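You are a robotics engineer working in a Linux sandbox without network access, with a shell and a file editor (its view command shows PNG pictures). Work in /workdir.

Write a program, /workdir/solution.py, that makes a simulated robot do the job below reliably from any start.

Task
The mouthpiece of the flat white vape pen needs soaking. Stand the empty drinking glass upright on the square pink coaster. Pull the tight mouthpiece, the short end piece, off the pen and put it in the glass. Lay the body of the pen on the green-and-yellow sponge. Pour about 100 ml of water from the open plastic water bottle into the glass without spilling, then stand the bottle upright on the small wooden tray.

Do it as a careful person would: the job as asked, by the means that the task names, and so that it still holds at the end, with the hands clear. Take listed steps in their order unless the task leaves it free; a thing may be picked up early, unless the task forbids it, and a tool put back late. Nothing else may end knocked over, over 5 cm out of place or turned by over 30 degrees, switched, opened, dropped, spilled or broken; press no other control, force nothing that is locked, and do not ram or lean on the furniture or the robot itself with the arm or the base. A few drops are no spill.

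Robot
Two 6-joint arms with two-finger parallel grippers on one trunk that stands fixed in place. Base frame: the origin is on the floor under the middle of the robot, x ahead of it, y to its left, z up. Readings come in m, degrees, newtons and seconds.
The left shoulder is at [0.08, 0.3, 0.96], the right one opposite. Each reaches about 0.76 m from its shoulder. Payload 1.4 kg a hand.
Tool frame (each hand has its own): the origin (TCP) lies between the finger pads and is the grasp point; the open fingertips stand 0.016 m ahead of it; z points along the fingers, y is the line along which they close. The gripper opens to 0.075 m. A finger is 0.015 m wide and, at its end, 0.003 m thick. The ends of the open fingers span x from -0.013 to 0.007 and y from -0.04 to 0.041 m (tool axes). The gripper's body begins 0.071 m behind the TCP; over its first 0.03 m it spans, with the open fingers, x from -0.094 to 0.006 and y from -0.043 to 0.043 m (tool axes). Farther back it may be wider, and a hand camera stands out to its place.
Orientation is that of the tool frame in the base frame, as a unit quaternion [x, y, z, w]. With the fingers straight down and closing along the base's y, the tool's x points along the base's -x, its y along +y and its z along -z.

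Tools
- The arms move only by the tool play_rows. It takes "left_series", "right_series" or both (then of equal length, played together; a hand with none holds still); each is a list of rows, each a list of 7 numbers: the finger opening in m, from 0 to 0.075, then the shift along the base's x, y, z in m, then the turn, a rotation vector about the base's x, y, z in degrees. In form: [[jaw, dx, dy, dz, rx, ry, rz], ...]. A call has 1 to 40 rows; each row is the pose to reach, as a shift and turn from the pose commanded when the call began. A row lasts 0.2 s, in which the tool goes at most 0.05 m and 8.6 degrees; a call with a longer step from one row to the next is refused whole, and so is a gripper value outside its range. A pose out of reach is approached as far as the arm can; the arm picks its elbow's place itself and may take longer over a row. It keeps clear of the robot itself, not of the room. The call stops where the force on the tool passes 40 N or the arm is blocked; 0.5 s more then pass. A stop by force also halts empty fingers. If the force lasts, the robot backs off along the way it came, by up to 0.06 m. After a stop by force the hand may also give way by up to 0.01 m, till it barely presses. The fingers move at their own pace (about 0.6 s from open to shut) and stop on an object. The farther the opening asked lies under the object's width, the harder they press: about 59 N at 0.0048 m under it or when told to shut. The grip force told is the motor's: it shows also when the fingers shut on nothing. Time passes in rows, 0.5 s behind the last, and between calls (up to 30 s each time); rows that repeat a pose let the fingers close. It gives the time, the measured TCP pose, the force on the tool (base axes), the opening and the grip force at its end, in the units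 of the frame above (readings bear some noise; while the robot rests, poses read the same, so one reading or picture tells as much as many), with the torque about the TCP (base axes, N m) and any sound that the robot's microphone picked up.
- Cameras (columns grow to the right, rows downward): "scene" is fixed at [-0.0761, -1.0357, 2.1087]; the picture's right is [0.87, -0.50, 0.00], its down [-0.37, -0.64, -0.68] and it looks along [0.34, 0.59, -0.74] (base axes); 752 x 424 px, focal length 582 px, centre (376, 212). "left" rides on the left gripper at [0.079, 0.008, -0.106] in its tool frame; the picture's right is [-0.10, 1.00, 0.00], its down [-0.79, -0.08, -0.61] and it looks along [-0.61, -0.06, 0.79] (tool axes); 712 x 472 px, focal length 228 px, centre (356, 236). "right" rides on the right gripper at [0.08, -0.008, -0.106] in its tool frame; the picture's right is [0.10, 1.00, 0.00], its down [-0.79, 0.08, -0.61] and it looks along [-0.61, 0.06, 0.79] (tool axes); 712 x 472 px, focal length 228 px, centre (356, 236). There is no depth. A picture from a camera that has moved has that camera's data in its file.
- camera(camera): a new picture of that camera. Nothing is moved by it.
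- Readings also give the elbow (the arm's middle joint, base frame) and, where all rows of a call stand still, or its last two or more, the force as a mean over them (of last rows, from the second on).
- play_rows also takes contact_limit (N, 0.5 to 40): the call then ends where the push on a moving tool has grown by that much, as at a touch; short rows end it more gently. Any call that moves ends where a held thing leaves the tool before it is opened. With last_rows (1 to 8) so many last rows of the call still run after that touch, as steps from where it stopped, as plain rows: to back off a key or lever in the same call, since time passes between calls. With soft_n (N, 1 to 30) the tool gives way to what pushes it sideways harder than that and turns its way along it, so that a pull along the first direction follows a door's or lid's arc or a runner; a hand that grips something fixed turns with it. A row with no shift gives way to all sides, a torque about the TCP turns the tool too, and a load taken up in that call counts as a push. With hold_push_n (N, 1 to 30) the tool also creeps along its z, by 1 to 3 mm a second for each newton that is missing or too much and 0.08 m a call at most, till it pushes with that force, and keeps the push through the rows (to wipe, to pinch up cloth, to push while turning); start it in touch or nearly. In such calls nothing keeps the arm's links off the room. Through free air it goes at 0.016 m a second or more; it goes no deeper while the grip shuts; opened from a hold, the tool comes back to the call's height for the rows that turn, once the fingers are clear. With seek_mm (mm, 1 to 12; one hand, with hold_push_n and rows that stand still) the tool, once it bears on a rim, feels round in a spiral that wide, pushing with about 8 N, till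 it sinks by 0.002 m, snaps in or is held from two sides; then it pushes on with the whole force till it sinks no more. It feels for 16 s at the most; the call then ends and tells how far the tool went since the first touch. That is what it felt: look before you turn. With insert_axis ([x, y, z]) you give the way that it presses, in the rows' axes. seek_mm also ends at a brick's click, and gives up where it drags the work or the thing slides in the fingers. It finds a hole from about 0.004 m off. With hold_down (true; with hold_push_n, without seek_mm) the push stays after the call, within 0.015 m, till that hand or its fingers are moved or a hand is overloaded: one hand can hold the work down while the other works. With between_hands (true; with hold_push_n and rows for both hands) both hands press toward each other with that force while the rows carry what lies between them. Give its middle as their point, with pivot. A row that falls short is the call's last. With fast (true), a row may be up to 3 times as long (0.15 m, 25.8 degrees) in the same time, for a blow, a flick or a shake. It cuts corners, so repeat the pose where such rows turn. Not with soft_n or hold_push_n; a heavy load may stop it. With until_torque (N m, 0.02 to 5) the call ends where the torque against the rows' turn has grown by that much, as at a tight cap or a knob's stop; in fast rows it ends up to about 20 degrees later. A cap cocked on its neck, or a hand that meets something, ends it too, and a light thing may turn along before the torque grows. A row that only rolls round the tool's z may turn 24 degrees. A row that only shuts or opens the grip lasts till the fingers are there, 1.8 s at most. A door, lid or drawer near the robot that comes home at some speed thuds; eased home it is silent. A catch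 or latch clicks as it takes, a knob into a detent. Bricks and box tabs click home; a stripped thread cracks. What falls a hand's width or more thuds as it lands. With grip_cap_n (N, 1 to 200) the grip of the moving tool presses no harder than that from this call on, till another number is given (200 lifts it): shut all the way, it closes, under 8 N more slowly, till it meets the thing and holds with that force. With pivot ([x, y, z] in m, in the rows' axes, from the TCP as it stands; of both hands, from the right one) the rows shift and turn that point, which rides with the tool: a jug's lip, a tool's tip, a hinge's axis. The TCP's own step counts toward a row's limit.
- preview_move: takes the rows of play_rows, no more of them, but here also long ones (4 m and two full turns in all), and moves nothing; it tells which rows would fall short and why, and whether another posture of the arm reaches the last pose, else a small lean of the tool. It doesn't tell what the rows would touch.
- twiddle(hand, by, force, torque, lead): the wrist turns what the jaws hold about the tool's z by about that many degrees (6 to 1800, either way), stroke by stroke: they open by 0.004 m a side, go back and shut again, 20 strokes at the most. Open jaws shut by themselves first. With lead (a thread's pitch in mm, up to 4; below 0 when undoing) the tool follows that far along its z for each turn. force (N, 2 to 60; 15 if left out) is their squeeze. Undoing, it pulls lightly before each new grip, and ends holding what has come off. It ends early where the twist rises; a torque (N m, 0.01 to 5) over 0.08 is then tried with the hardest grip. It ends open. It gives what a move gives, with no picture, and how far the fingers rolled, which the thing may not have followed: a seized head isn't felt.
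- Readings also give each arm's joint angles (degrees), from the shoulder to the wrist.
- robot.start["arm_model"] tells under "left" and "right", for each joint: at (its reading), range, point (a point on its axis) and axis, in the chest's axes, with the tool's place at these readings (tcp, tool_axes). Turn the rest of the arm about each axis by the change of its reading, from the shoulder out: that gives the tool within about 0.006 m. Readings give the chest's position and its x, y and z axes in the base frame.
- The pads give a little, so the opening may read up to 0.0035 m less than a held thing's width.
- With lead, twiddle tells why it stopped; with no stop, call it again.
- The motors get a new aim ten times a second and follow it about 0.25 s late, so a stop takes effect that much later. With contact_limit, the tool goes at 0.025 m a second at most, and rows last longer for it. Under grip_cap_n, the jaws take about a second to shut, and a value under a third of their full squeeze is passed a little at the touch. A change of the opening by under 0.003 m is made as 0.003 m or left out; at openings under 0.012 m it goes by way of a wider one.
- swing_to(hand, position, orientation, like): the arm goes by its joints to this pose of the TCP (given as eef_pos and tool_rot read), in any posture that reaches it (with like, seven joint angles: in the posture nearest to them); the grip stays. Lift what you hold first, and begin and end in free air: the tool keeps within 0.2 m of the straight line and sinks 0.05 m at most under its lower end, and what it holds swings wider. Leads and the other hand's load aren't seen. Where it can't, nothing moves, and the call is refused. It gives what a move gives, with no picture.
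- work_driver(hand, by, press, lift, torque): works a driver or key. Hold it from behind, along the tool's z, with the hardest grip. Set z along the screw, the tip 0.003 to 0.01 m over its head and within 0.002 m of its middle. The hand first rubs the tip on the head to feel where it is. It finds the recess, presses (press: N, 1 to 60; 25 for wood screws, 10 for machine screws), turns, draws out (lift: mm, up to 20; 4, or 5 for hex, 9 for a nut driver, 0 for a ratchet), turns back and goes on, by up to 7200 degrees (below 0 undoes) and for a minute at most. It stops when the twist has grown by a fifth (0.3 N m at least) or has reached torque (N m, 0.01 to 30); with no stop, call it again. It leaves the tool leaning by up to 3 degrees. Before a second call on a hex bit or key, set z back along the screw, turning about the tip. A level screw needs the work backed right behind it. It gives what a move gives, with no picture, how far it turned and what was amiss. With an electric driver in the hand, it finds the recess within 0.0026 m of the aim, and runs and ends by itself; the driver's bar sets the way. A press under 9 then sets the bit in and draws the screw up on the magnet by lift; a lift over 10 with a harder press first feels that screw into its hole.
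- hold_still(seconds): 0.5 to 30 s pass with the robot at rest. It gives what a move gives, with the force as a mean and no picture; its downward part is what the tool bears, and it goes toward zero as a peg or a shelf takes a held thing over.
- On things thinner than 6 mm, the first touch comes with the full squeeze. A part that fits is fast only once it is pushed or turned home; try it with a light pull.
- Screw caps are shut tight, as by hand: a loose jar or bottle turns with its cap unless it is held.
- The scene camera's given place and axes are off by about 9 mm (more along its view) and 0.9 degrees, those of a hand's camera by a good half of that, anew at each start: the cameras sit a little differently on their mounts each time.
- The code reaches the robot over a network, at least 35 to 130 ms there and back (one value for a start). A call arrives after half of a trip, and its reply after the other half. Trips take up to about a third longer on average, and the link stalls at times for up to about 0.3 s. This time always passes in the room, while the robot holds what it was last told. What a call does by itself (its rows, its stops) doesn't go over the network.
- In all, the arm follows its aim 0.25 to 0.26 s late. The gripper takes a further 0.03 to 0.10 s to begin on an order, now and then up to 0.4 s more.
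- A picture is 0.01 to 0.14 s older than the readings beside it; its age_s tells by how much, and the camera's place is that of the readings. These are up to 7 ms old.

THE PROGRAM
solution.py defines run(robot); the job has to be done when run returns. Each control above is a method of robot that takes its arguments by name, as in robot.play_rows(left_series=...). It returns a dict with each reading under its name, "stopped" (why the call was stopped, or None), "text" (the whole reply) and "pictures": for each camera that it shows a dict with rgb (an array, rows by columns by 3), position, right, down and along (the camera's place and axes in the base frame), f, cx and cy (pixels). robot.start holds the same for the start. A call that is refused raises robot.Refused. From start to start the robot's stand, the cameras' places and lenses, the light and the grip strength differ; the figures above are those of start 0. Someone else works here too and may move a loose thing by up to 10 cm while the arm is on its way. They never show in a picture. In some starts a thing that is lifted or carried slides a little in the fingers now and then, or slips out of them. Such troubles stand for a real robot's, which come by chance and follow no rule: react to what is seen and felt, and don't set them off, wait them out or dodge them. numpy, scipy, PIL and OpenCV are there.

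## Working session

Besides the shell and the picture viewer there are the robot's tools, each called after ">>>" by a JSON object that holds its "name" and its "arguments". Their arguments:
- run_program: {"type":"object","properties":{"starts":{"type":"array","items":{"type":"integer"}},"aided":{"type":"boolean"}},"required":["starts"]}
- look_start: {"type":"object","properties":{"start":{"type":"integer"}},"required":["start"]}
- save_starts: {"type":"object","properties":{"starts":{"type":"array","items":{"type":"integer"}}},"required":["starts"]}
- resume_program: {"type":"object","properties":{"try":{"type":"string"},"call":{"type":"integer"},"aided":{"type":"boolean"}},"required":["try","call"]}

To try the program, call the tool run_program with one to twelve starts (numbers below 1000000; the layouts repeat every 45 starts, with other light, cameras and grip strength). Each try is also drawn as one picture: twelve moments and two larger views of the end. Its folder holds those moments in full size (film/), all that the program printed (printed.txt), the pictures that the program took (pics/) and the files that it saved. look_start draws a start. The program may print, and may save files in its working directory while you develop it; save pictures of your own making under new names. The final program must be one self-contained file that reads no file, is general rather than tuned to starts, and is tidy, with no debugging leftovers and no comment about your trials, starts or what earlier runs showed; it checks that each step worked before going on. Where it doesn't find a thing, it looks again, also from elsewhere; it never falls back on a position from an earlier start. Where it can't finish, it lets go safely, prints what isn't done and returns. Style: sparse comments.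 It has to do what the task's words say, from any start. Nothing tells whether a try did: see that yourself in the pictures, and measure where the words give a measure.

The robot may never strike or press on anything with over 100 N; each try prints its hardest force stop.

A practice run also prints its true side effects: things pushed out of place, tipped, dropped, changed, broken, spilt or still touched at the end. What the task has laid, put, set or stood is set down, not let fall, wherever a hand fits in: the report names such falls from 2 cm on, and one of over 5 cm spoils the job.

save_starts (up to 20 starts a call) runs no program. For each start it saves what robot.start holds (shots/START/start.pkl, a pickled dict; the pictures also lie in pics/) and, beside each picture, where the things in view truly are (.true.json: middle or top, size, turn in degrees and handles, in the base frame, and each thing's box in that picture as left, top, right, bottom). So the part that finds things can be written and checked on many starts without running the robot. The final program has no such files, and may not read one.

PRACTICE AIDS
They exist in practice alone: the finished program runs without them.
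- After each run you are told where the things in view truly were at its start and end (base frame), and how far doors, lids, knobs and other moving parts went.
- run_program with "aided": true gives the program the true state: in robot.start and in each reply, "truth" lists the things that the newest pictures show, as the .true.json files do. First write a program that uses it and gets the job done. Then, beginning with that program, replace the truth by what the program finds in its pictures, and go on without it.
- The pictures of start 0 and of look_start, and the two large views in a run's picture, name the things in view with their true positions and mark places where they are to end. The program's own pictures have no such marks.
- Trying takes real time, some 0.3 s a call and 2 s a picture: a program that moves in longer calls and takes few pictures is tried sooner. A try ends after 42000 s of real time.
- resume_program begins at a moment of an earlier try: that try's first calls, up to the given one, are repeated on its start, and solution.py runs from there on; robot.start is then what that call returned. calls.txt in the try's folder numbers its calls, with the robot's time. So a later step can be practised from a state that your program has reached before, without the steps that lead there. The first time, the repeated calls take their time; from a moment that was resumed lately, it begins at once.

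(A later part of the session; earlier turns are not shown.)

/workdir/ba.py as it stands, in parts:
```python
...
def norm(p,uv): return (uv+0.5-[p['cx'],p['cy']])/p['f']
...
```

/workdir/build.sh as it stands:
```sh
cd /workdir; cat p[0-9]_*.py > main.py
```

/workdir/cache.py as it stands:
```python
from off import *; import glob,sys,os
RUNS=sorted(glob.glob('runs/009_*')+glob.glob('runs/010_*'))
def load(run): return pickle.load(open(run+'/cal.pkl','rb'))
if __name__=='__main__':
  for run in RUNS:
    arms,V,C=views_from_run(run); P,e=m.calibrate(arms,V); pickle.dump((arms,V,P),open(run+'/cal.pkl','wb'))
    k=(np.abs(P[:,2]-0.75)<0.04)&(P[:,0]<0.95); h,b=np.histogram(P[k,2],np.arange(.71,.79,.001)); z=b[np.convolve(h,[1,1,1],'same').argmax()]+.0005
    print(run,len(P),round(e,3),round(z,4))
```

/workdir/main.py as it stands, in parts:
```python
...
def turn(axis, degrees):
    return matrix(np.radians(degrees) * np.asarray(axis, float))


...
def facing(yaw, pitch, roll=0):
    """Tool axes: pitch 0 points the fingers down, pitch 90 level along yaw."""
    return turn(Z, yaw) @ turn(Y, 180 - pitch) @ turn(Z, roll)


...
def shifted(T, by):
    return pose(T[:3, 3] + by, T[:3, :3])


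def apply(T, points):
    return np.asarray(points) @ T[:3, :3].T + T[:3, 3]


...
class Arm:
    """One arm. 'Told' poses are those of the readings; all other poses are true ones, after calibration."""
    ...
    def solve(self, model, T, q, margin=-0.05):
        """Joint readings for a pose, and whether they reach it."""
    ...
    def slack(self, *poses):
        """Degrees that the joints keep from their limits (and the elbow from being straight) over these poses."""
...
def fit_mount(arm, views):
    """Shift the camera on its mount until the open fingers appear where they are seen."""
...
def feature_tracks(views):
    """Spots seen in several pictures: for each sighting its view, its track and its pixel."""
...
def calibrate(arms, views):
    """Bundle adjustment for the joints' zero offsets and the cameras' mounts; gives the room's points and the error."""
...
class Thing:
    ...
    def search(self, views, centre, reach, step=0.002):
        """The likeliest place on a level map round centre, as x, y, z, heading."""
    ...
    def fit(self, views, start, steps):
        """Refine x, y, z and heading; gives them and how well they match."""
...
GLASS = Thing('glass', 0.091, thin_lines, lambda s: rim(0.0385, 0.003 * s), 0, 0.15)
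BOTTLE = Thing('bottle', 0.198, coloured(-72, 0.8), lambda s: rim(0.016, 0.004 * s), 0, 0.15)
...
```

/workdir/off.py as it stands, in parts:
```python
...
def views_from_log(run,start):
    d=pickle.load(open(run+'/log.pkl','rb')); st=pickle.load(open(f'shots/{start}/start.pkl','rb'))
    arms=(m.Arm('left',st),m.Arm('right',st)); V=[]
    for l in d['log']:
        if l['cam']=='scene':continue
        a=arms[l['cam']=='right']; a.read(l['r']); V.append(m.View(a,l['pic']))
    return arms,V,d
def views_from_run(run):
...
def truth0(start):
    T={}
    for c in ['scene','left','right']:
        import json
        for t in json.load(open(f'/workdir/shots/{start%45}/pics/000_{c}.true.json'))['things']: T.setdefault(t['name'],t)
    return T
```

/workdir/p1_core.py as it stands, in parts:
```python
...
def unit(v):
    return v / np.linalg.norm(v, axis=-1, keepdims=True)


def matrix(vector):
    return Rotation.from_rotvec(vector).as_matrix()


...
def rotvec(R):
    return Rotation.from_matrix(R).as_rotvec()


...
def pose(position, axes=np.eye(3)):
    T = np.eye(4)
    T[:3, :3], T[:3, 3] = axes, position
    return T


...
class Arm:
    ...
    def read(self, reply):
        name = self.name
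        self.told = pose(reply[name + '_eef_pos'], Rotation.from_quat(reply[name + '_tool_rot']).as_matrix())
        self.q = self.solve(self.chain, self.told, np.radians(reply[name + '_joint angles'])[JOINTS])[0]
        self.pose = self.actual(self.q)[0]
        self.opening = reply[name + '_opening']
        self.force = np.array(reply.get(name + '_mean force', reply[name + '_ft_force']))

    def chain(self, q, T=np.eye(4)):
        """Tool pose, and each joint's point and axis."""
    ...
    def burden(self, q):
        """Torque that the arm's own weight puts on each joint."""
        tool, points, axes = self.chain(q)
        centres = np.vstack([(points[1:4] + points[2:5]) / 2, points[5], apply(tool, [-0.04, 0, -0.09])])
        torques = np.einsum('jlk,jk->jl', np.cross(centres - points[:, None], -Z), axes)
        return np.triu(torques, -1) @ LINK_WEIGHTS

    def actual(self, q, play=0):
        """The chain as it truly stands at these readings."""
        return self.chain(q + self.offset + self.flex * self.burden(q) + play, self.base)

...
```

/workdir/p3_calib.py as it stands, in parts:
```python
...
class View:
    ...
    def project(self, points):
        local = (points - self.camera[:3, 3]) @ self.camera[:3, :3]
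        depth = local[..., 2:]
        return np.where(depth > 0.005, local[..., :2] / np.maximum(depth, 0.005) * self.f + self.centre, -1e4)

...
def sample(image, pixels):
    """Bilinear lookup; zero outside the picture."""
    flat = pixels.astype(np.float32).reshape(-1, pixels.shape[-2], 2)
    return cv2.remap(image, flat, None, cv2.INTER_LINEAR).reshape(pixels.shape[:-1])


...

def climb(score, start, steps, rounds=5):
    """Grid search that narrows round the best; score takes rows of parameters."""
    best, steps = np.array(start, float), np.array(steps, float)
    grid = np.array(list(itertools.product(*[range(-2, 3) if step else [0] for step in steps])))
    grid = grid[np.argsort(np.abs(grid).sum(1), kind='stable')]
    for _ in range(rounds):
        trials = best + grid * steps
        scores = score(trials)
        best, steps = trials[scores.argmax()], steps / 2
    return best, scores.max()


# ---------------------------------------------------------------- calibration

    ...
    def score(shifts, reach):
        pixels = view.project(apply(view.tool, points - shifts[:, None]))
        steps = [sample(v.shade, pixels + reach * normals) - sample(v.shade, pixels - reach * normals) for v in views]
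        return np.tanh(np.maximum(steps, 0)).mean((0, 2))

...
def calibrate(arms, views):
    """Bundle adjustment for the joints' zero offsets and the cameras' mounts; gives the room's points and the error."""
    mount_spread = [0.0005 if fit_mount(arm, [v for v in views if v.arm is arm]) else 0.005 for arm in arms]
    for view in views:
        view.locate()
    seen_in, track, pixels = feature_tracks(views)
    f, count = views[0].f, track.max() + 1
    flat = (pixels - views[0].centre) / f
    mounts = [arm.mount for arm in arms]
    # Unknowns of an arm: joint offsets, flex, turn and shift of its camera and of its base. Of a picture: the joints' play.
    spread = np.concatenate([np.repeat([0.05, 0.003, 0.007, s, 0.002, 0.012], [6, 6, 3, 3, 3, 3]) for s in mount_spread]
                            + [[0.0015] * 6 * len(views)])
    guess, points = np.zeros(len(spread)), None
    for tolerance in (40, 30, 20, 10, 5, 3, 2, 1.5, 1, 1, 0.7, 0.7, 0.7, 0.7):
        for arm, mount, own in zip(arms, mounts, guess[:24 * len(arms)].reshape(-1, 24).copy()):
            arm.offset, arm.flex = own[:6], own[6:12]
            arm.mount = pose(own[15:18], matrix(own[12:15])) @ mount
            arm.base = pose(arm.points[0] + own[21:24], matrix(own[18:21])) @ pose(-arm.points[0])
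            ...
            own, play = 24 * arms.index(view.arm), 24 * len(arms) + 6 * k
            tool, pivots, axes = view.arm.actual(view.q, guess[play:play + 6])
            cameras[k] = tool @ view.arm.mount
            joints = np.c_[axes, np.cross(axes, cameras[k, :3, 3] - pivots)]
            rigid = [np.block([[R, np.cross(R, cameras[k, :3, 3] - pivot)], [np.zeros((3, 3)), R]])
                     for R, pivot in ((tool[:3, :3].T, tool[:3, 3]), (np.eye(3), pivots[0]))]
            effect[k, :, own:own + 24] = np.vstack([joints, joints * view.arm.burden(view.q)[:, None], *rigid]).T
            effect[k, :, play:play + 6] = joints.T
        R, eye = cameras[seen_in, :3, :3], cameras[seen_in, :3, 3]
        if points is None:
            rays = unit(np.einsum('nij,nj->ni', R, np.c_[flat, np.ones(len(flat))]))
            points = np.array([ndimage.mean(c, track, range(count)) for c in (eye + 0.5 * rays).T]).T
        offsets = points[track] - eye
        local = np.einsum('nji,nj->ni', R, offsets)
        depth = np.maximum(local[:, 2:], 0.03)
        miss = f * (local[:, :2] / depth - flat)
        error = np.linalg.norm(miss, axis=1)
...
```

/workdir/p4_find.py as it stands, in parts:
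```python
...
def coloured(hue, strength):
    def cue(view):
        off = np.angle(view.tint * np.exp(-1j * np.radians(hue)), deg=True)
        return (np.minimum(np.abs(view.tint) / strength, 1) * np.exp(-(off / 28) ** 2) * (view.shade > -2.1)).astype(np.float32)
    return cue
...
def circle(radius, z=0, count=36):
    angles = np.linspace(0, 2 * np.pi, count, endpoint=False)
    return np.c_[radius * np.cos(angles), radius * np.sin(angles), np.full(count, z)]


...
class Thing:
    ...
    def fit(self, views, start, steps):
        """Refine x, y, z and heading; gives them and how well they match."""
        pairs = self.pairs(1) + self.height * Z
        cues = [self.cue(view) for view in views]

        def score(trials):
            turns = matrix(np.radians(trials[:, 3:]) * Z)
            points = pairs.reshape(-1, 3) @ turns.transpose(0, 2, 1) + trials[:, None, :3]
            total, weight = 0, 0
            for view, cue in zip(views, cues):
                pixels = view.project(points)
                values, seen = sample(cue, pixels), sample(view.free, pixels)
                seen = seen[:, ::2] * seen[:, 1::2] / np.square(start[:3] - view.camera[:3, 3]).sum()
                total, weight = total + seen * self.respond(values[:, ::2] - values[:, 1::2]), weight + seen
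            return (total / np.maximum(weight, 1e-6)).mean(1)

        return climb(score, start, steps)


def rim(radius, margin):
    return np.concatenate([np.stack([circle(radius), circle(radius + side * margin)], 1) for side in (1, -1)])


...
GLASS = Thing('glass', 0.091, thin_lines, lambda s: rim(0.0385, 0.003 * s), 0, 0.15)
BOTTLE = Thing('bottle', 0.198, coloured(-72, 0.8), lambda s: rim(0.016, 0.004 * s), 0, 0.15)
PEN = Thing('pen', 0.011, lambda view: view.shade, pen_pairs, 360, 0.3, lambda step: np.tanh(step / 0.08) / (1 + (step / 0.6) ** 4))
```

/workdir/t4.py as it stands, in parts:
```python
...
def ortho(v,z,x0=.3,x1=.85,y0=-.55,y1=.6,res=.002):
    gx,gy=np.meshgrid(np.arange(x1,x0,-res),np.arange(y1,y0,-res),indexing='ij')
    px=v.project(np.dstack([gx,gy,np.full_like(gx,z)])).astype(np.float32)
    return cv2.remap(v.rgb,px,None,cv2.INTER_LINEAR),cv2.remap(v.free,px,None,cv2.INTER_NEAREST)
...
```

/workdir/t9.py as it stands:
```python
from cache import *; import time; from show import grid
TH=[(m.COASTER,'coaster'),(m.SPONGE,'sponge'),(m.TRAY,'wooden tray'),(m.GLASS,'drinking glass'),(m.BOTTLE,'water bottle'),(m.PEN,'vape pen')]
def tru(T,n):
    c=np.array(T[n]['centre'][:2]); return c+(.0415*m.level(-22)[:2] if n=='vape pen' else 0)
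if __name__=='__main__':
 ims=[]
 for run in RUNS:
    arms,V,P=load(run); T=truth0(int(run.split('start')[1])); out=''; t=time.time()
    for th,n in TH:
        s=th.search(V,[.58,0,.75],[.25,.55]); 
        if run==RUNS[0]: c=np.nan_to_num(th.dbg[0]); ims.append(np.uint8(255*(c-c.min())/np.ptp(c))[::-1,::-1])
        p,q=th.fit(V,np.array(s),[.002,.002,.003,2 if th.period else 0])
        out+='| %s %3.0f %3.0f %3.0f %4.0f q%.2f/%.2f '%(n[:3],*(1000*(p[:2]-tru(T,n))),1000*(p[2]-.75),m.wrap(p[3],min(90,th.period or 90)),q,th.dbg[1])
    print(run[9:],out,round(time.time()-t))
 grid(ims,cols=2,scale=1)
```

```bash
cd /workdir && python - <<'E'
s=open('p3_calib.py').read()
a=s.index("    # Unknowns of an arm"); b=s.index("        R, eye = cameras")
s=s[:a]+'''    # Unknowns of an arm: joint offsets, flex, its camera's turn and shift, its shift at home. Of a picture: the joints' play.
    spread = np.concatenate([np.repeat([0.05, 0.003, 0.007, s, 0.002], [6, 6, 3, 3, 3]) for s in mount_spread]
                            + [[0.0015] * 6 * len(views)])
    guess, points = np.zeros(len(spread)), None
    for tolerance in (40, 30, 20, 10, 5, 3, 2, 1.5, 1, 1, 0.7, 0.7, 0.7, 0.7):
        for arm, mount, own in zip(arms, mounts, guess[:21 * len(arms)].reshape(-1, 21).copy()):
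            arm.offset, arm.flex, arm.base = own[:6], own[6:12], np.eye(4)
            arm.mount = pose(own[15:18], matrix(own[12:15])) @ mount
            arm.base = pose(own[18:] + (arm.tool - arm.actual(arm.home)[0])[:3, 3])
        cameras, effect = np.zeros((len(views), 4, 4)), np.zeros((len(views), 6, len(guess)))
        for k, view in enumerate(views):
            arm = view.arm
            own, play = 21 * arms.index(arm), 21 * len(arms) + 6 * k
            tool, pivots, axes = arm.actual(view.q, guess[play:play + 6])
            cameras[k] = tool @ arm.mount
            joints = np.c_[axes, np.cross(axes, cameras[k, :3, 3] - pivots)]
            at_home = np.c_[0 * axes, np.cross(arm.axes, arm.tool[:3, 3] - arm.points)]
            R = tool[:3, :3].T
            effect[k, :, own:own + 21] = np.vstack([
                joints - at_home, joints * arm.burden(view.q)[:, None] - at_home * arm.burden(arm.home)[:, None],
                np.c_[R, np.cross(R, cameras[k, :3, 3] - tool[:3, 3])], np.c_[0 * R, R], np.eye(6)[3:]]).T
            effect[k, :, play:play + 6] = joints.T
'''+s[b:]
a=s.index("def climb("); b=s.index("# ---------------------------------------------------------------- calibration")
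s=s[:a]+'''def climb(score, start, steps, rounds=12):
    """Pattern search for the best parameters; score takes rows of them."""
    best, steps = np.array(start, float), np.array(steps, float)
    grid = np.array(list(itertools.product(*[(0, -1, 1) if step else (0,) for step in steps])))
    for _ in range(rounds):
        trials = best + grid * steps
        scores = score(trials)
        best, steps = trials[scores.argmax()], steps * (0.9 if scores.argmax() else 0.5)
    return best, scores.max()


'''+s[b:]
open('p3_calib.py','w').write(s)
s=open('p4_find.py').read()
s=s.replace("np.minimum(np.abs(view.tint) / strength, 1) * np.exp(-(off / 28) ** 2)","np.interp(np.abs(view.tint), [0, strength, 2.5 * strength, 3.5 * strength], [0, 1, 1, 0]) * np.exp(-(off / 28) ** 2)")
s=s.replace("np.tanh(step / 0.08) / (1 + (step / 0.6) ** 4)","np.tanh(step / 0.08) * (step < 0.7)")
s=s.replace("        cues = [self.cue(view) for view in views]\n","        views = [view for view in views if sample(view.free, view.project(pairs[:, 0] + start[:3])).mean() > 0.3]\n        cues = [self.cue(view) for view in views]\n")
s=s.replace("rim(0.016, 0.004 * s)","np.stack([circle(0.015), circle(0.03)], 1)")
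open('p4_find.py','w').write(s)
E
sh build.sh; python cache.py >/dev/null; python t9.py
```

```text
start0 | coa  -9   6  -4    0 q0.21/0.32 | spo  -2   1  -3    1 q0.52/0.70 | woo  -3   2  -6    0 q0.55/0.77 | dri  -0   1  -2    0 q0.38/0.38 | wat   2   0  -4    0 q0.40/0.35 | vap  -2  -0  -4  -22 q0.80/0.92  5
start1 | coa  -9   5  -5   -1 q0.22/0.32 | spo  -6  -0  -1    0 q0.44/0.65 | woo  -5   1  -5    0 q0.53/0.76 | dri  -1  -0  -2    0 q0.52/0.39 | wat  -0  -2  -4    0 q0.44/0.35 | vap  -2  -1  -4  -22 q0.70/0.89  4
start11 | coa -10   6  -3   -0 q0.23/0.35 | spo  -3   1   0   -0 q0.51/0.76 | woo  -4   2  -1    0 q0.66/0.86 | dri  -1  -0   0    0 q0.65/0.66 | wat  -2   1  -1    0 q0.53/0.55 | vap  -2  -2  -3  -22 q0.81/0.93  4
start37 | coa  -9  -8  -3   -1 q0.21/0.32 | spo  -2  -1   2    1 q0.49/0.75 | woo  -4   2   0   -0 q0.64/0.86 | dri  -1   0   1    0 q0.69/0.74 | wat   1  -1  -2    0 q0.50/0.50 | vap  -1  -2  -4  -22 q0.81/0.92  4
start6 | coa  -3   6  -5    0 q0.25/0.37 | spo   1   1  -1    0 q0.41/0.61 | woo  -4   0  -2    0 q0.57/0.80 | dri  -1  -0  -1    0 q0.44/0.48 | wat   5  -1  -3    0 q0.38/0.36 | vap  -2   2  -3  -21 q0.83/0.98  4
start7 | coa  -7   6  -3    0 q0.24/0.35 | spo  -3  -0  -0    1 q0.45/0.72 | woo  -3  -0  -3    0 q0.62/0.85 | dri   0  -1  -1    0 q0.56/0.61 | wat   1  -2  -2    0 q0.49/0.47 | vap  -1  -1  -2  -22 q0.68/0.85  4
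start14 | coa  -4   6  -2    1 q0.24/0.41 | spo  -3   2  -1    1 q0.45/0.66 | woo  -2   0  -1    0 q0.59/0.82 | dri   0   0   1    0 q0.45/0.53 | wat   2   0  -0    0 q0.33/0.37 | vap  -0   0  -3  -21 q0.87/0.98  4
start2 | coa  11 -12  -8   -5 q0.16/0.25 | spo -16   0   0   -2 q0.32/0.46 | woo  -3  -3  -2   -3 q0.54/0.72 | dri   7  -5   2    0 q0.22/0.33 | wat   8 -14  -2    0 q0.27/0.30 | vap   3  -5  -8  -22 q0.79/0.97  4
start23 | coa  -4   7  -6   -1 q0.24/0.35 | spo  -2   1  -1    1 q0.47/0.70 | woo  -2   2  -6    0 q0.59/0.81 | dri   0   1  -1    0 q0.45/0.45 | wat   2   1  -4    0 q0.47/0.38 | vap  -1  -0  -2  -21 q0.68/0.90  4
start3 | coa  -7   5  -4   -1 q0.24/0.37 | spo  -4  -0   0    0 q0.46/0.72 | woo  -3  -0  -3    0 q0.62/0.85 | dri  -1  -0  -0    0 q0.52/0.59 | wat   1  -2  -2    0 q0.46/0.45 | vap -80  30  -4  -20 q0.70/0.84  4
```

```bash
cd /workdir && cat > t10.py <<'E'
from cache import *; from t4 import ortho; from show import grid
run='runs/010_start2'
arms,V,C=views_from_run(run); M0=[a.mount for a in arms]
print([m.fit_mount(a,[v for v in V if v.arm is a]) for a in arms],[(1000*(a.mount@m.inv(M))[:3,3]).round() for a,M in zip(arms,M0)])
arms,V,P=load(run)
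for a,M in zip(arms,M0):
    print('   ',np.degrees(a.offset),'fl',np.degrees(a.flex[1:5]),'m',(1000*(a.mount@m.inv(M))[:3,3]).round(),np.degrees(m.rotvec((a.mount@m.inv(M))[:3,:3])), 'home',(1000*(a.actual(a.home)[0]-a.chain(a.home)[0])[:3,3]).round())
print(len(P),[np.round(m.gap(v.camera,v.tool@v.arm.mount),3).tolist() for v in V])
si,tr,px=m.feature_tracks(V); print(np.bincount(si))
N=np.zeros((len(V),len(V)),int)
for t in range(tr.max()+1):
    k=si[tr==t]; N[np.ix_(k,k)]+=1
o=list(range(0,18,2))+list(range(1,18,2));print(N[np.ix_(o,o)])
ims=[]
for run in RUNS[::2]:
    arms,V,P=load(run); T=truth0(int(run.split('start')[1])); x,y,_=T['coaster']['centre']
    O=[ortho(v,.754,x-.07,x+.07,y-.07,y+.07,.0005) for v in V if v.arm.name=='right']; I=np.ma.masked_array([o[0] for o in O],[np.dstack([o[1]==0]*3) for o in O]); im=np.ma.median(I,0).filled(0).astype(np.uint8)
    for a in(40,240):
        for b in (40,240): cv2.drawMarker(im,(a,b),(0,0,255),0,8)
    ims.append(im)
grid(ims,cols=5,scale=1)
E
python t10.py
```

```text
[np.True_, np.True_] [array([ 0., -2.,  3.]), array([-11.,   3.,   4.])]
    [ 2.34  0.12 -0.21  5.64 -1.07 -2.26] fl [0.02 0.17 0.21 0.19] m [-0. -2.  3.] [0.14 0.23 0.07] home [-1. -0. -1.]
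    [-3.54  0.77 -0.5   0.38 -0.17 -3.81] fl [0.01 0.16 0.02 0.1 ] m [-10.   3.   4.] [-1.17  0.09 -0.15] home [1. 0. 1.]
172 [[0.0, 0.179], [0.0, 0.07], [0.0, 0.121], [0.0, 0.103], [0.001, 0.169], [0.001, 0.254], [0.0, 0.185], [0.001, 0.298], [0.001, 0.293], [0.001, 0.168], [0.0, 0.103], [0.0, 0.029], [0.0, 0.123], [0.0, 0.28], [0.0, 0.167], [0.0, 0.183], [0.0, 0.189], [0.001, 0.2]]
[ 56  37  98  73  51   3 112  10  30  35  24  68  28  60  20  39  68  57]
[[ 56  53  13  42   1   0   0  10  15   0   0   0   0   0   0   0   0   0]
 [ 53  98  30  77   4   6  24  13  26   0   0   3   0   0   0   0   0   0]
 [ 13  30  51  36  10   7   7   8  23   0   0   1   0   0   0   0   0   0]
 [ 42  77  36 112  24  12  21  12  48   0   0   3   0   0   0   0   0   0]
 [  1   4  10  24  30  11   1   1  25   0   0   0   0   0   0   0   0   0]
 [  0   6   7  12  11  24   9   0  17   0   0   0   0   0   0   0   0   0]
 [  0  24   7  21   1   9  28   0   4   0   0   3   0   0   0   0   0   0]
 [ 10  13   8  12   1   0   0  20  16   0   0   0   0   0   0   0   0   0]
 [ 15  26  23  48  25  17   4  16  68   0   0   0   0   0   0   0   0   0]
 [  0   0   0   0   0   0   0   0   0  37  35   0   0   2  22  27   4   3]
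 [  0   0   0   0   0   0   0   0   0  35  73   0   3  14  44  44  25  25]
 [  0   3   1   3   0   0   3   0   0   0   0   3   0   0   0   0   0   0]
 [  0   0   0   0   0   0   0   0   0   0   3   0  10   7   4   1   1   9]
 [  0   0   0   0   0   0   0   0   0   2  14   0   7  35  20  13  12  24]
 [  0   0   0   0   0   0   0   0   0  22  44   0   4  20  68  33  21  33]
 [  0   0   0   0   0   0   0   0   0  27  44   0   1  13  33  60  17  27]
 [  0   0   0   0   0   0   0   0   0   4  25   0   1  12  21  17  39  27]
 [  0   0   0   0   0   0   0   0   0   3  25   0   9  24  33  27  27  57]]
```

View /workdir/v/m.png

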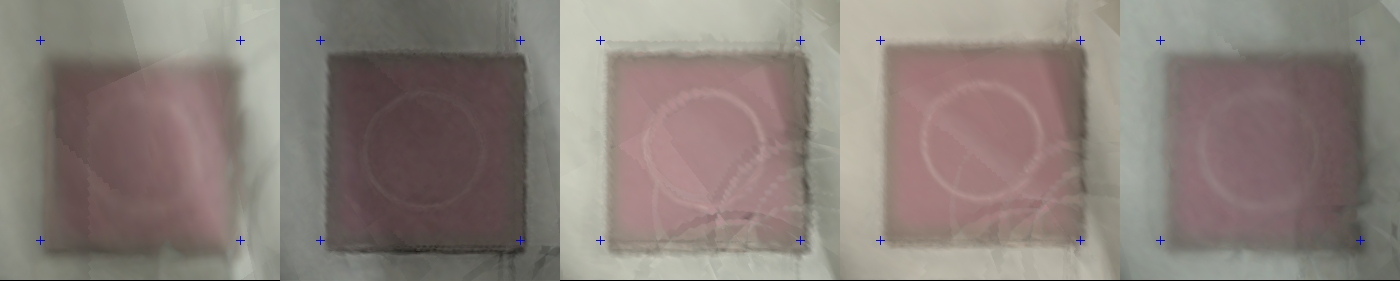

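```bash
cd /workdir && cat > t11.py <<'E'
from off import *; from show import grid
arms,V,d=views_from_log('runs/006_start3',3); P,e=m.calibrate(arms,V); print(len(V),len(P),e)
pickle.dump((arms,V,P),open('runs/006_start3/cal.pkl','wb'))
g,q=m.GLASS.fit(V,np.array([.48,-.22,.75,0]),[.002,.002,.002,0]); b,q2=m.BOTTLE.fit(V,np.array([.62,-.26,.75,0]),[.002,.002,.002,0]);print(g*1000,q,b*1000,q2)
def side(v,c,w,h,res):
    u=m.unit(np.cross(c-v.camera[:3,3],m.Z)); a,z=np.meshgrid(np.arange(-w,w,res),np.arange(h,-.02,-res))
    im=cv2.remap(v.rgb,v.project(c+a[...,None]*u+z[...,None]*m.Z).astype(np.float32),None,cv2.INTER_CUBIC)
    im=np.uint8(np.clip(im*1.4,0,255))
    for zz in np.arange(0,h,.01): cv2.line(im,(0,round((h-zz)/res)),(12 if round(zz*100)%5==0 else 5,round((h-zz)/res)),(0,0,255))
    for aa in np.arange(-.04,.041,.01): cv2.line(im,(round((aa+w)/res),0),(round((aa+w)/res),6),(0,0,255))
    print(np.degrees(np.arcsin(m.unit(v.camera[:3,3]-c-[0,0,h/2])[2])).round(),end=' ')
    return im
G=np.array([.48,-.22,.75]);B=np.array([.62,-.26,.75])
def best(c,h,n):
    ok=[v for v in V if m.sample(v.free,v.project(c+np.linspace(0,h,9)[:,None]*m.Z)).min()>0]
    return sorted(ok,key=lambda v:np.linalg.norm(v.camera[:3,3]-c)*(1+2*m.unit(v.camera[:3,3]-c-[0,0,h/2])[2]))[:n]
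grid([side(v,B,.05,.23,.0004) for v in best(B,.21,3)]+[side(v,G,.05,.13,.0004) for v in best(G,.09,2)],cols=5)
E
python t11.py
```

```text
39 1867 0.2862828977897773
[ 479.01 -220.5   752.48    0.  ] 0.028930213064639967 [ 607.97 -266.5   750.91    0.  ] 0.002518823701028505
33.0 33.0 25.0 48.0 
```

View /workdir/v/m.png

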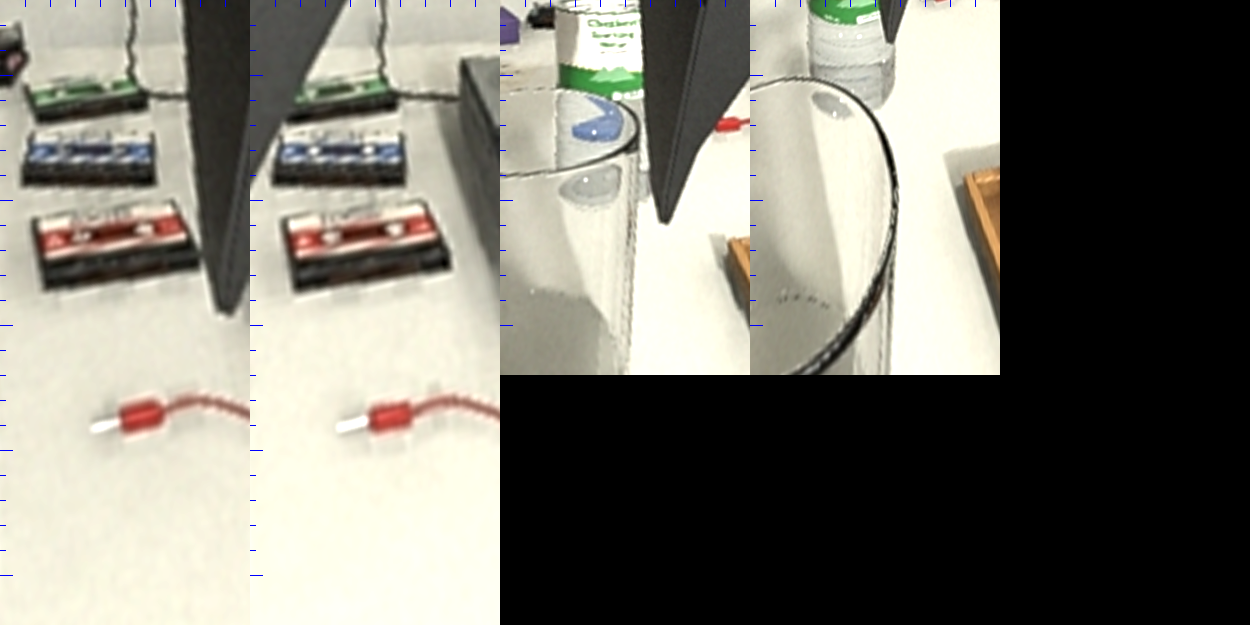

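```bash
cd /workdir && cat > t12.py <<'E'
from off import *
arms,V,P=pickle.load(open('runs/006_start3/cal.pkl','rb'))
for a in arms: print('   ',np.degrees(a.offset),'fl',np.degrees(a.flex[1:5]), 'home',(1000*(a.actual(a.home)[0]-a.chain(a.home)[0])[:3,3]).round(),sum(v.arm is a for v in V))
si,tr,px=m.feature_tracks(V); side=np.array([v.arm.side for v in V])[si]; print('cross',sum(np.ptp(side[tr==t])>0 for t in range(tr.max()+1)))
for th in (m.GLASS,m.BOTTLE,m.TRAY): print(th.fit(V,np.array(th.search(V,[.58,0,.75],[.25,.55])),[.002,.002,.002,2*bool(th.period)]))
arms,V,P=pickle.load(open('runs/010_start3/cal.pkl','rb'))
for a in arms: print('   ',np.degrees(a.offset),'fl',np.degrees(a.flex[1:5]), 'home',(1000*(a.actual(a.home)[0]-a.chain(a.home)[0])[:3,3]).round())
E
python t12.py
```

```text
    [-17.13   9.85   0.2   -6.06  -1.28  -0.32] fl [0.07 0.04 0.02 0.  ] home [ 0. -1. -2.] 18
    [21.58  0.57 -0.51 -0.69  1.65 -3.01] fl [0.03 0.06 0.21 0.1 ] home [-1.  1.  1.] 21
cross 16
(array([ 0.44, -0.19,  0.75,  0.  ]), np.float64(0.6748079273970627))
(array([ 0.59, -0.18,  0.75,  0.  ]), np.float64(0.3337496181315365))
(array([ 0.49, -0.32,  0.75, 21.2 ]), np.float64(0.6051200525255975))
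    [ 0.19  0.07 -0.05 -7.09 -1.47 -0.48] fl [0.   0.17 0.19 0.21] home [-0.  2. -1.]
    [ 0.49  1.07 -0.91 -0.51  1.85 -2.64] fl [0.01 0.05 0.16 0.12] home [ 0. -2.  1.]
```

```bash
cd /workdir && python - <<'E'
s=open('p3_calib.py').read()
s=s.replace("np.repeat([0.05, 0.003, 0.007, s, 0.002], [6, 6, 3, 3, 3])","np.repeat([0.012, 0.05, 0.003, 0.007, s, 0.002], [3, 3, 6, 3, 3, 3])")
open('p3_calib.py','w').write(s)
s=open('t11.py').read()
s=s.replace("G=np.array([.48,-.22,.75]);B=np.array([.62,-.26,.75])","G=np.r_[g[:2],.75];B=np.r_[b[:2],.75]")
s=s.replace("g,q=m.GLASS.fit(V,np.array([.48,-.22,.75,0])","V=[v for v in V if v.arm.side<0]\ng,q=m.GLASS.fit(V,np.array(m.GLASS.search(V,[.48,-.22,.75],[.1,.1]))").replace("np.array([.62,-.26,.75,0])","np.array(m.BOTTLE.search(V,[.62,-.26,.75],[.1,.1]))")
open('t11.py','w').write(s)
E
sh build.sh; python t11.py; python t12.py | head -3
```

```text
39 1754 0.38251292544813303
[ 471.98 -209.8   751.24    0.  ] 0.6611278702734644 [ 616.95 -237.81  749.4     0.  ] 0.588052959271646
25.0 28.0 26.0 28.0 54.0     [ 1.68  3.49  0.69 -7.68 -1.38 -0.5 ] fl [ 0.19  0.39  0.19 -0.01] home [-1. -1. -3.] 18
    [ 5.34  0.4  -0.29 -0.69  1.66 -3.1 ] fl [0.03 0.02 0.24 0.07] home [-1.  2.  2.] 21
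cross 15
```

```bash
cd /workdir && cat > t13.py <<'E'
from off import *; from show import grid
arms,V,P=pickle.load(open('runs/006_start3/cal.pkl','rb'))
si,tr,px=m.feature_tracks(V); side=np.array([v.arm.side for v in V])[si]
for t in range(tr.max()+1):
    if np.ptp(side[tr==t])>0: print(t,[(int(k),*p.round().astype(int).tolist()) for k,p in list(zip(si[tr==t],px[tr==t]))[:8]],(tr==t).sum())
print([v.arm.name[0] for v in V])
E
python t13.py
```

```text
4 [(0, 694, 322), (19, 679, 154), (21, 675, 146)] 3
25 [(0, 649, 321), (19, 692, 147), (21, 689, 138)] 3
27 [(0, 644, 322), (19, 644, 166), (21, 641, 158), (34, 685, 307)] 4
28 [(0, 644, 322), (19, 644, 166), (21, 641, 158)] 3
39 [(0, 633, 302), (19, 680, 125), (21, 677, 116)] 3
41 [(0, 633, 298), (19, 679, 122), (21, 675, 114)] 3
42 [(0, 632, 317), (1, 670, 384), (19, 630, 166), (21, 627, 158)] 4
48 [(0, 621, 291), (19, 665, 120), (21, 661, 111)] 3
51 [(0, 617, 294), (19, 661, 124), (21, 657, 115)] 3
55 [(0, 612, 318), (19, 653, 159), (21, 649, 151)] 3
59 [(0, 611, 322), (19, 653, 163), (21, 649, 155)] 3
66 [(0, 594, 324), (19, 635, 171), (21, 601, 175)] 3
67 [(0, 590, 321), (19, 615, 175), (21, 612, 168), (34, 688, 306)] 4
75 [(0, 251, 234), (19, 539, 88), (21, 533, 82)] 3
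168 [(0, 633, 272), (19, 678, 89), (21, 673, 79)] 3
['l', 'r', 'l', 'r', 'l', 'r', 'l', 'r', 'l', 'r', 'l', 'r', 'l', 'r', 'l', 'r', 'l', 'r', 'l', 'r', 'l', 'r', 'l', 'r', 'l', 'r', 'l', 'r', 'l', 'r', 'l', 'l', 'l', 'r', 'r', 'r', 'r', 'r', 'r']
```

```bash
cd /workdir && sed -i 's/P,e=m.calibrate(arms,V)/V=[v for v in V if v.arm.side<0]; P,e=m.calibrate(arms[1:],V)/' t11.py && python t11.py
```

```text
21 730 0.22780072775201343
[ 480.46 -220.23  748.09    0.  ] 0.6624462650653457 [ 594.84 -271.02  749.1     0.  ] 0.3712637724638915
27.0 31.0 28.0 27.0 54.0 
```

View /workdir/v/m.png

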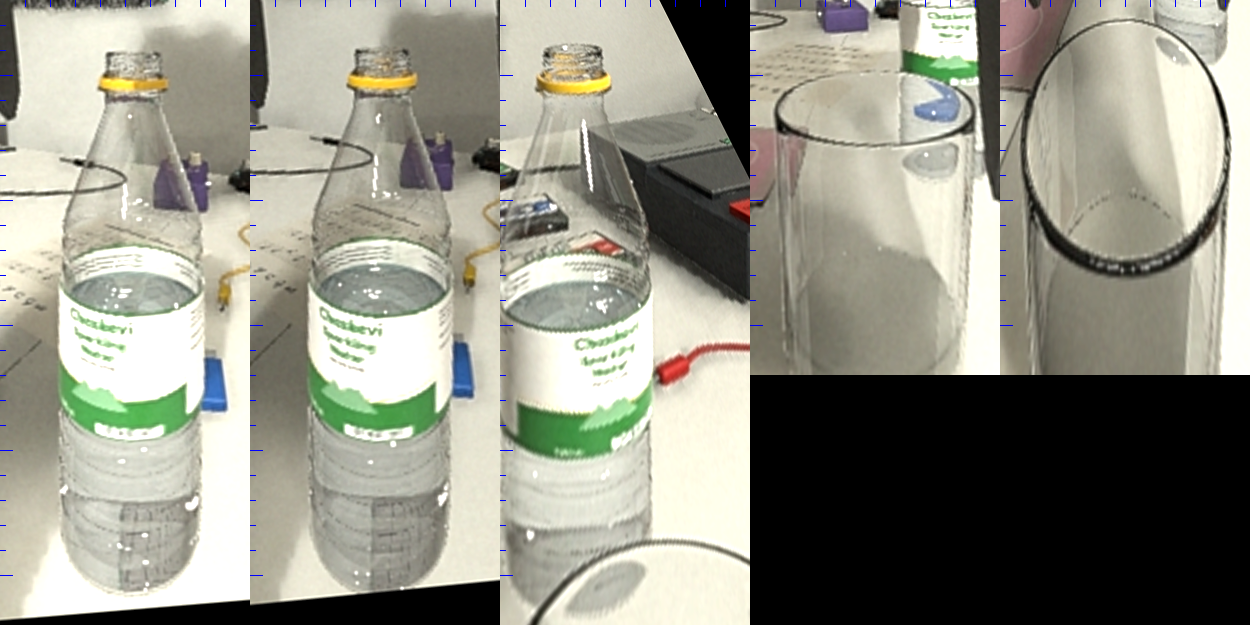

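```bash
cd /workdir && cat > t14.py <<'E'
from off import *; from show import grid
arms,V,P=pickle.load(open('runs/006_start3/cal.pkl','rb'))
def crop(v,c,h,rings,S=560):
    px=v.project(c+np.array([0,h])[:,None]*m.Z); mid=px.mean(0); r=max(np.linalg.norm(px[0]-px[1])*.62,np.ptp(v.project(c+m.circle(.045,h)),axis=0).max()*.75); k=S/2/r
    M=np.array([[-k,0,S*.25+k*mid[0]],[0,-k,S/2+k*mid[1]]]); im=np.uint8(np.clip(1.3*cv2.warpAffine(v.rgb,M,(S//2,S),flags=cv2.INTER_CUBIC),0,255))
    for rad,z in rings:
        for p in v.project(c+m.circle(rad,z,24))@M[:,:2].T+M[:,2]: cv2.circle(im,tuple(np.round(p).astype(int)),1,(255,0,0),-1)
    return im
def best(c,h,n):
    ok=[v for v in V if m.sample(v.free,v.project(c+np.linspace(0,h,9)[:,None]*m.Z)).min()>0]
    return sorted(ok,key=lambda v:np.linalg.norm(v.camera[:3,3]-c)*(1+2*m.unit(v.camera[:3,3]-c-[0,0,h/2])[2]))[:n]
if __name__=='__main__':
  G=np.array([.4805,-.2202,.749]);B=np.array([.62,-.26,.749])
  RB=[(.012,.213),(.015,.198),(.032,.115),(.032,.06),(.03,.005)]; RG=[(.0395,.092),(.033,0)]
  grid([crop(v,B,.213,RB) for v in best(B,.21,3)]+[crop(v,G,.092,RG) for v in best(G,.09,2)],cols=5)
E
python t14.py
```

```text
(no output)
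```

View /workdir/v/m.png

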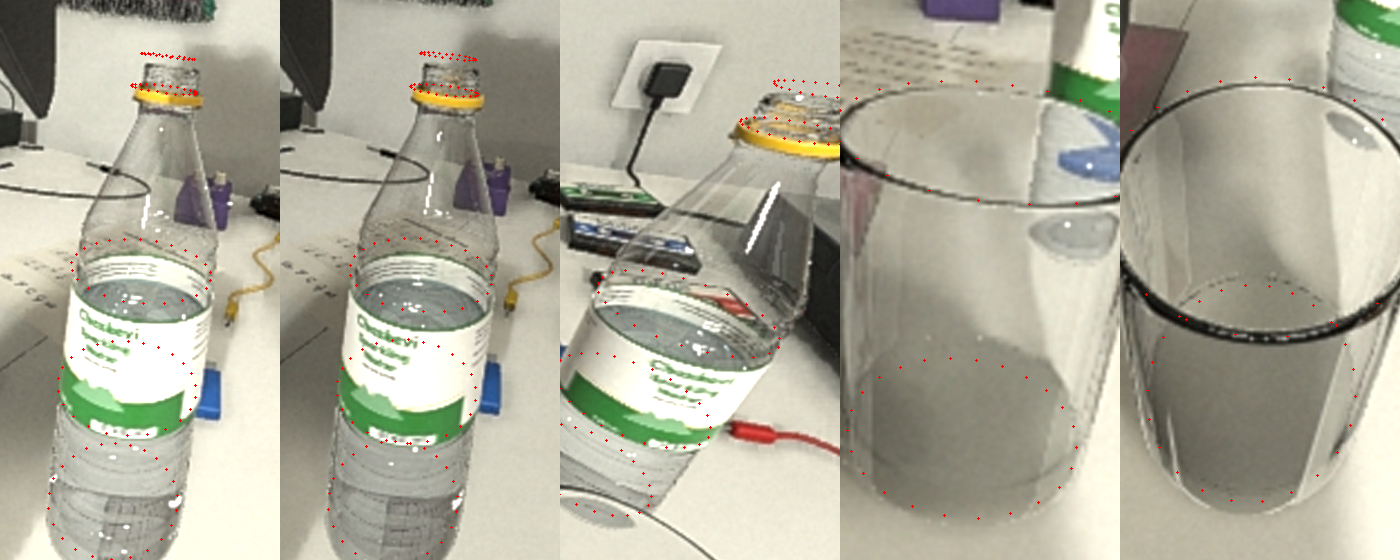

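```bash
cd /workdir
cat > k2.py <<'E'
from off import *; import itertools
from main import *
st=pickle.load(open('shots/3/start.pkl','rb')); L,R=Arm('left',st),Arm('right',st)
L.actual=L.chain;R.actual=R.chain
print(np.degrees(L.range).T)
HL=pose([-.035,0,.009],facing(0,28))
pts=np.array([(.08,0,-.106),(-.094,.05,-.061),(-.094,-.05,-.061),(0,.06,-.05),(0,-.06,-.05),(-.045,0,-.2)])
res=[]
for p in ([.45,-.06,.90],):
 for yaw,up,spin in itertools.product(range(-150,-29,15),range(-15,76,15),range(-90,91,22)):
    P=pose(p,turn(Z,yaw)@turn(Y,-up)@turn(X,spin)); TL=P@HL; sl=L.slack(TL)
    if sl<8: continue
    for s,phi in itertools.product((1,-1),(-20,0,20)):
        TR=P@pose([.007,0,0],turn(Z,phi))@pose([.016,0,0],np.array([np.cross(s*Z,-X),s*Z,-X]).T)
        low=min(apply(TL,pts)[:,2].min(),apply(TR,pts)[:,2].min())
        if low<.84: continue
        sr=R.slack(TR,shifted(TR,.07*P[:3,0]))
        if sr>8: res.append((round(min(sl,sr)),yaw,up,spin,s,phi,round(sl),round(sr),round(low,3),np.degrees(L.solve(L.chain,TL,L.home)[0]).round().tolist(),np.degrees(R.solve(R.chain,TR,R.home)[0]).round().tolist()))
for r in sorted(res)[::-1][:22]: print(r)
E
time python k2.py
```

```text
[[-148.  -88.    2.  -88.    2. -118.]
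 [ 173.  118.  175.   88.  178.  118.]]
(40, -105, 30, 20, 1, -20, 41, 40, np.float64(0.875), [29.0, 30.0, 105.0, 0.0, 43.0, -56.0], [14.0, 18.0, 134.0, -34.0, 52.0, 43.0])
(39, -120, 30, 42, 1, 20, 39, 43, np.float64(0.864), [28.0, 30.0, 117.0, -27.0, 41.0, -62.0], [15.0, 29.0, 94.0, 32.0, 48.0, 5.0])
(39, -120, 30, 42, 1, 0, 39, 45, np.float64(0.864), [28.0, 30.0, 117.0, -27.0, 41.0, -62.0], [15.0, 16.0, 123.0, -10.0, 53.0, 22.0])
(36, -135, 15, 64, 1, 20, 36, 40, np.float64(0.855), [28.0, 33.0, 122.0, -42.0, 40.0, -82.0], [19.0, 13.0, 124.0, -9.0, 60.0, 9.0])
(35, -90, 30, -2, 1, -20, 38, 35, np.float64(0.879), [28.0, 35.0, 91.0, 19.0, 40.0, -46.0], [11.0, 23.0, 118.0, -7.0, 43.0, 45.0])
(35, -105, 30, 42, 1, -20, 48, 35, np.float64(0.864), [33.0, 26.0, 127.0, -40.0, 59.0, -50.0], [13.0, 20.0, 135.0, -42.0, 45.0, 26.0])
(34, -120, 15, 64, 1, 20, 34, 40, np.float64(0.855), [34.0, 30.0, 131.0, -54.0, 60.0, -72.0], [16.0, 19.0, 114.0, 5.0, 47.0, -7.0])
(33, -105, 30, 42, 1, 0, 48, 33, np.float64(0.864), [33.0, 26.0, 127.0, -40.0, 59.0, -50.0], [13.0, 24.0, 109.0, 8.0, 40.0, 5.0])
(33, -105, 30, 20, 1, 0, 41, 33, np.float64(0.875), [29.0, 30.0, 105.0, 0.0, 43.0, -56.0], [11.0, 26.0, 109.0, 7.0, 39.0, 25.0])
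(32, -120, 15, 42, 1, 0, 42, 32, np.float64(0.876), [32.0, 26.0, 112.0, -8.0, 53.0, -76.0], [12.0, 22.0, 135.0, -45.0, 44.0, 32.0])
(32, -120, 15, 20, 1, 0, 35, 32, np.float64(0.864), [30.0, 38.0, 80.0, 38.0, 48.0, -83.0], [11.0, 25.0, 134.0, -47.0, 43.0, 53.0])
(31, -105, 30, -2, 1, 0, 31, 32, np.float64(0.879), [26.0, 49.0, 65.0, 51.0, 33.0, -71.0], [10.0, 28.0, 110.0, 6.0, 38.0, 45.0])
(31, -105, 30, -2, 1, -20, 31, 42, np.float64(0.879), [26.0, 49.0, 65.0, 51.0, 33.0, -71.0], [14.0, 16.0, 131.0, -23.0, 58.0, 60.0])
(31, -120, 30, 20, 1, 20, 31, 35, np.float64(0.875), [26.0, 40.0, 85.0, 28.0, 33.0, -79.0], [12.0, 32.0, 96.0, 27.0, 39.0, 23.0])
(31, -120, 30, 20, 1, 0, 31, 43, np.float64(0.875), [26.0, 40.0, 85.0, 28.0, 33.0, -79.0], [14.0, 18.0, 124.0, -12.0, 51.0, 42.0])
(30, -75, 30, -24, 1, -20, 30, 35, np.float64(0.874), [26.0, 42.0, 83.0, 27.0, 32.0, -34.0], [11.0, 33.0, 96.0, 27.0, 40.0, 41.0])
(30, -105, 15, 64, 1, 20, 30, 32, np.float64(0.855), [41.0, 29.0, 134.0, -58.0, 82.0, -66.0], [14.0, 28.0, 98.0, 28.0, 37.0, -28.0])
(30, -120, 15, 64, 1, 0, 34, 30, np.float64(0.855), [34.0, 30.0, 131.0, -54.0, 60.0, -72.0], [14.0, 18.0, 137.0, -44.0, 46.0, 11.0])
(30, -120, 15, 42, 1, 20, 42, 30, np.float64(0.884), [32.0, 26.0, 112.0, -8.0, 53.0, -76.0], [12.0, 25.0, 110.0, 6.0, 37.0, 9.0])
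(28, -75, 30, -2, 1, -20, 50, 28, np.float64(0.879), [31.0, 28.0, 107.0, -2.0, 52.0, -27.0], [10.0, 32.0, 100.0, 18.0, 33.0, 25.0])
(28, -90, 30, 42, 1, 0, 42, 28, np.float64(0.864), [40.0, 25.0, 131.0, -46.0, 80.0, -42.0], [12.0, 35.0, 89.0, 36.0, 32.0, -19.0])
(28, -90, 30, 20, 1, 0, 56, 28, np.float64(0.875), [33.0, 25.0, 116.0, -16.0, 58.0, -40.0], [11.0, 38.0, 87.0, 37.0, 32.0, 1.0])
real	0m7.828s
user	0m7.475s
sys	0m0.135s
```

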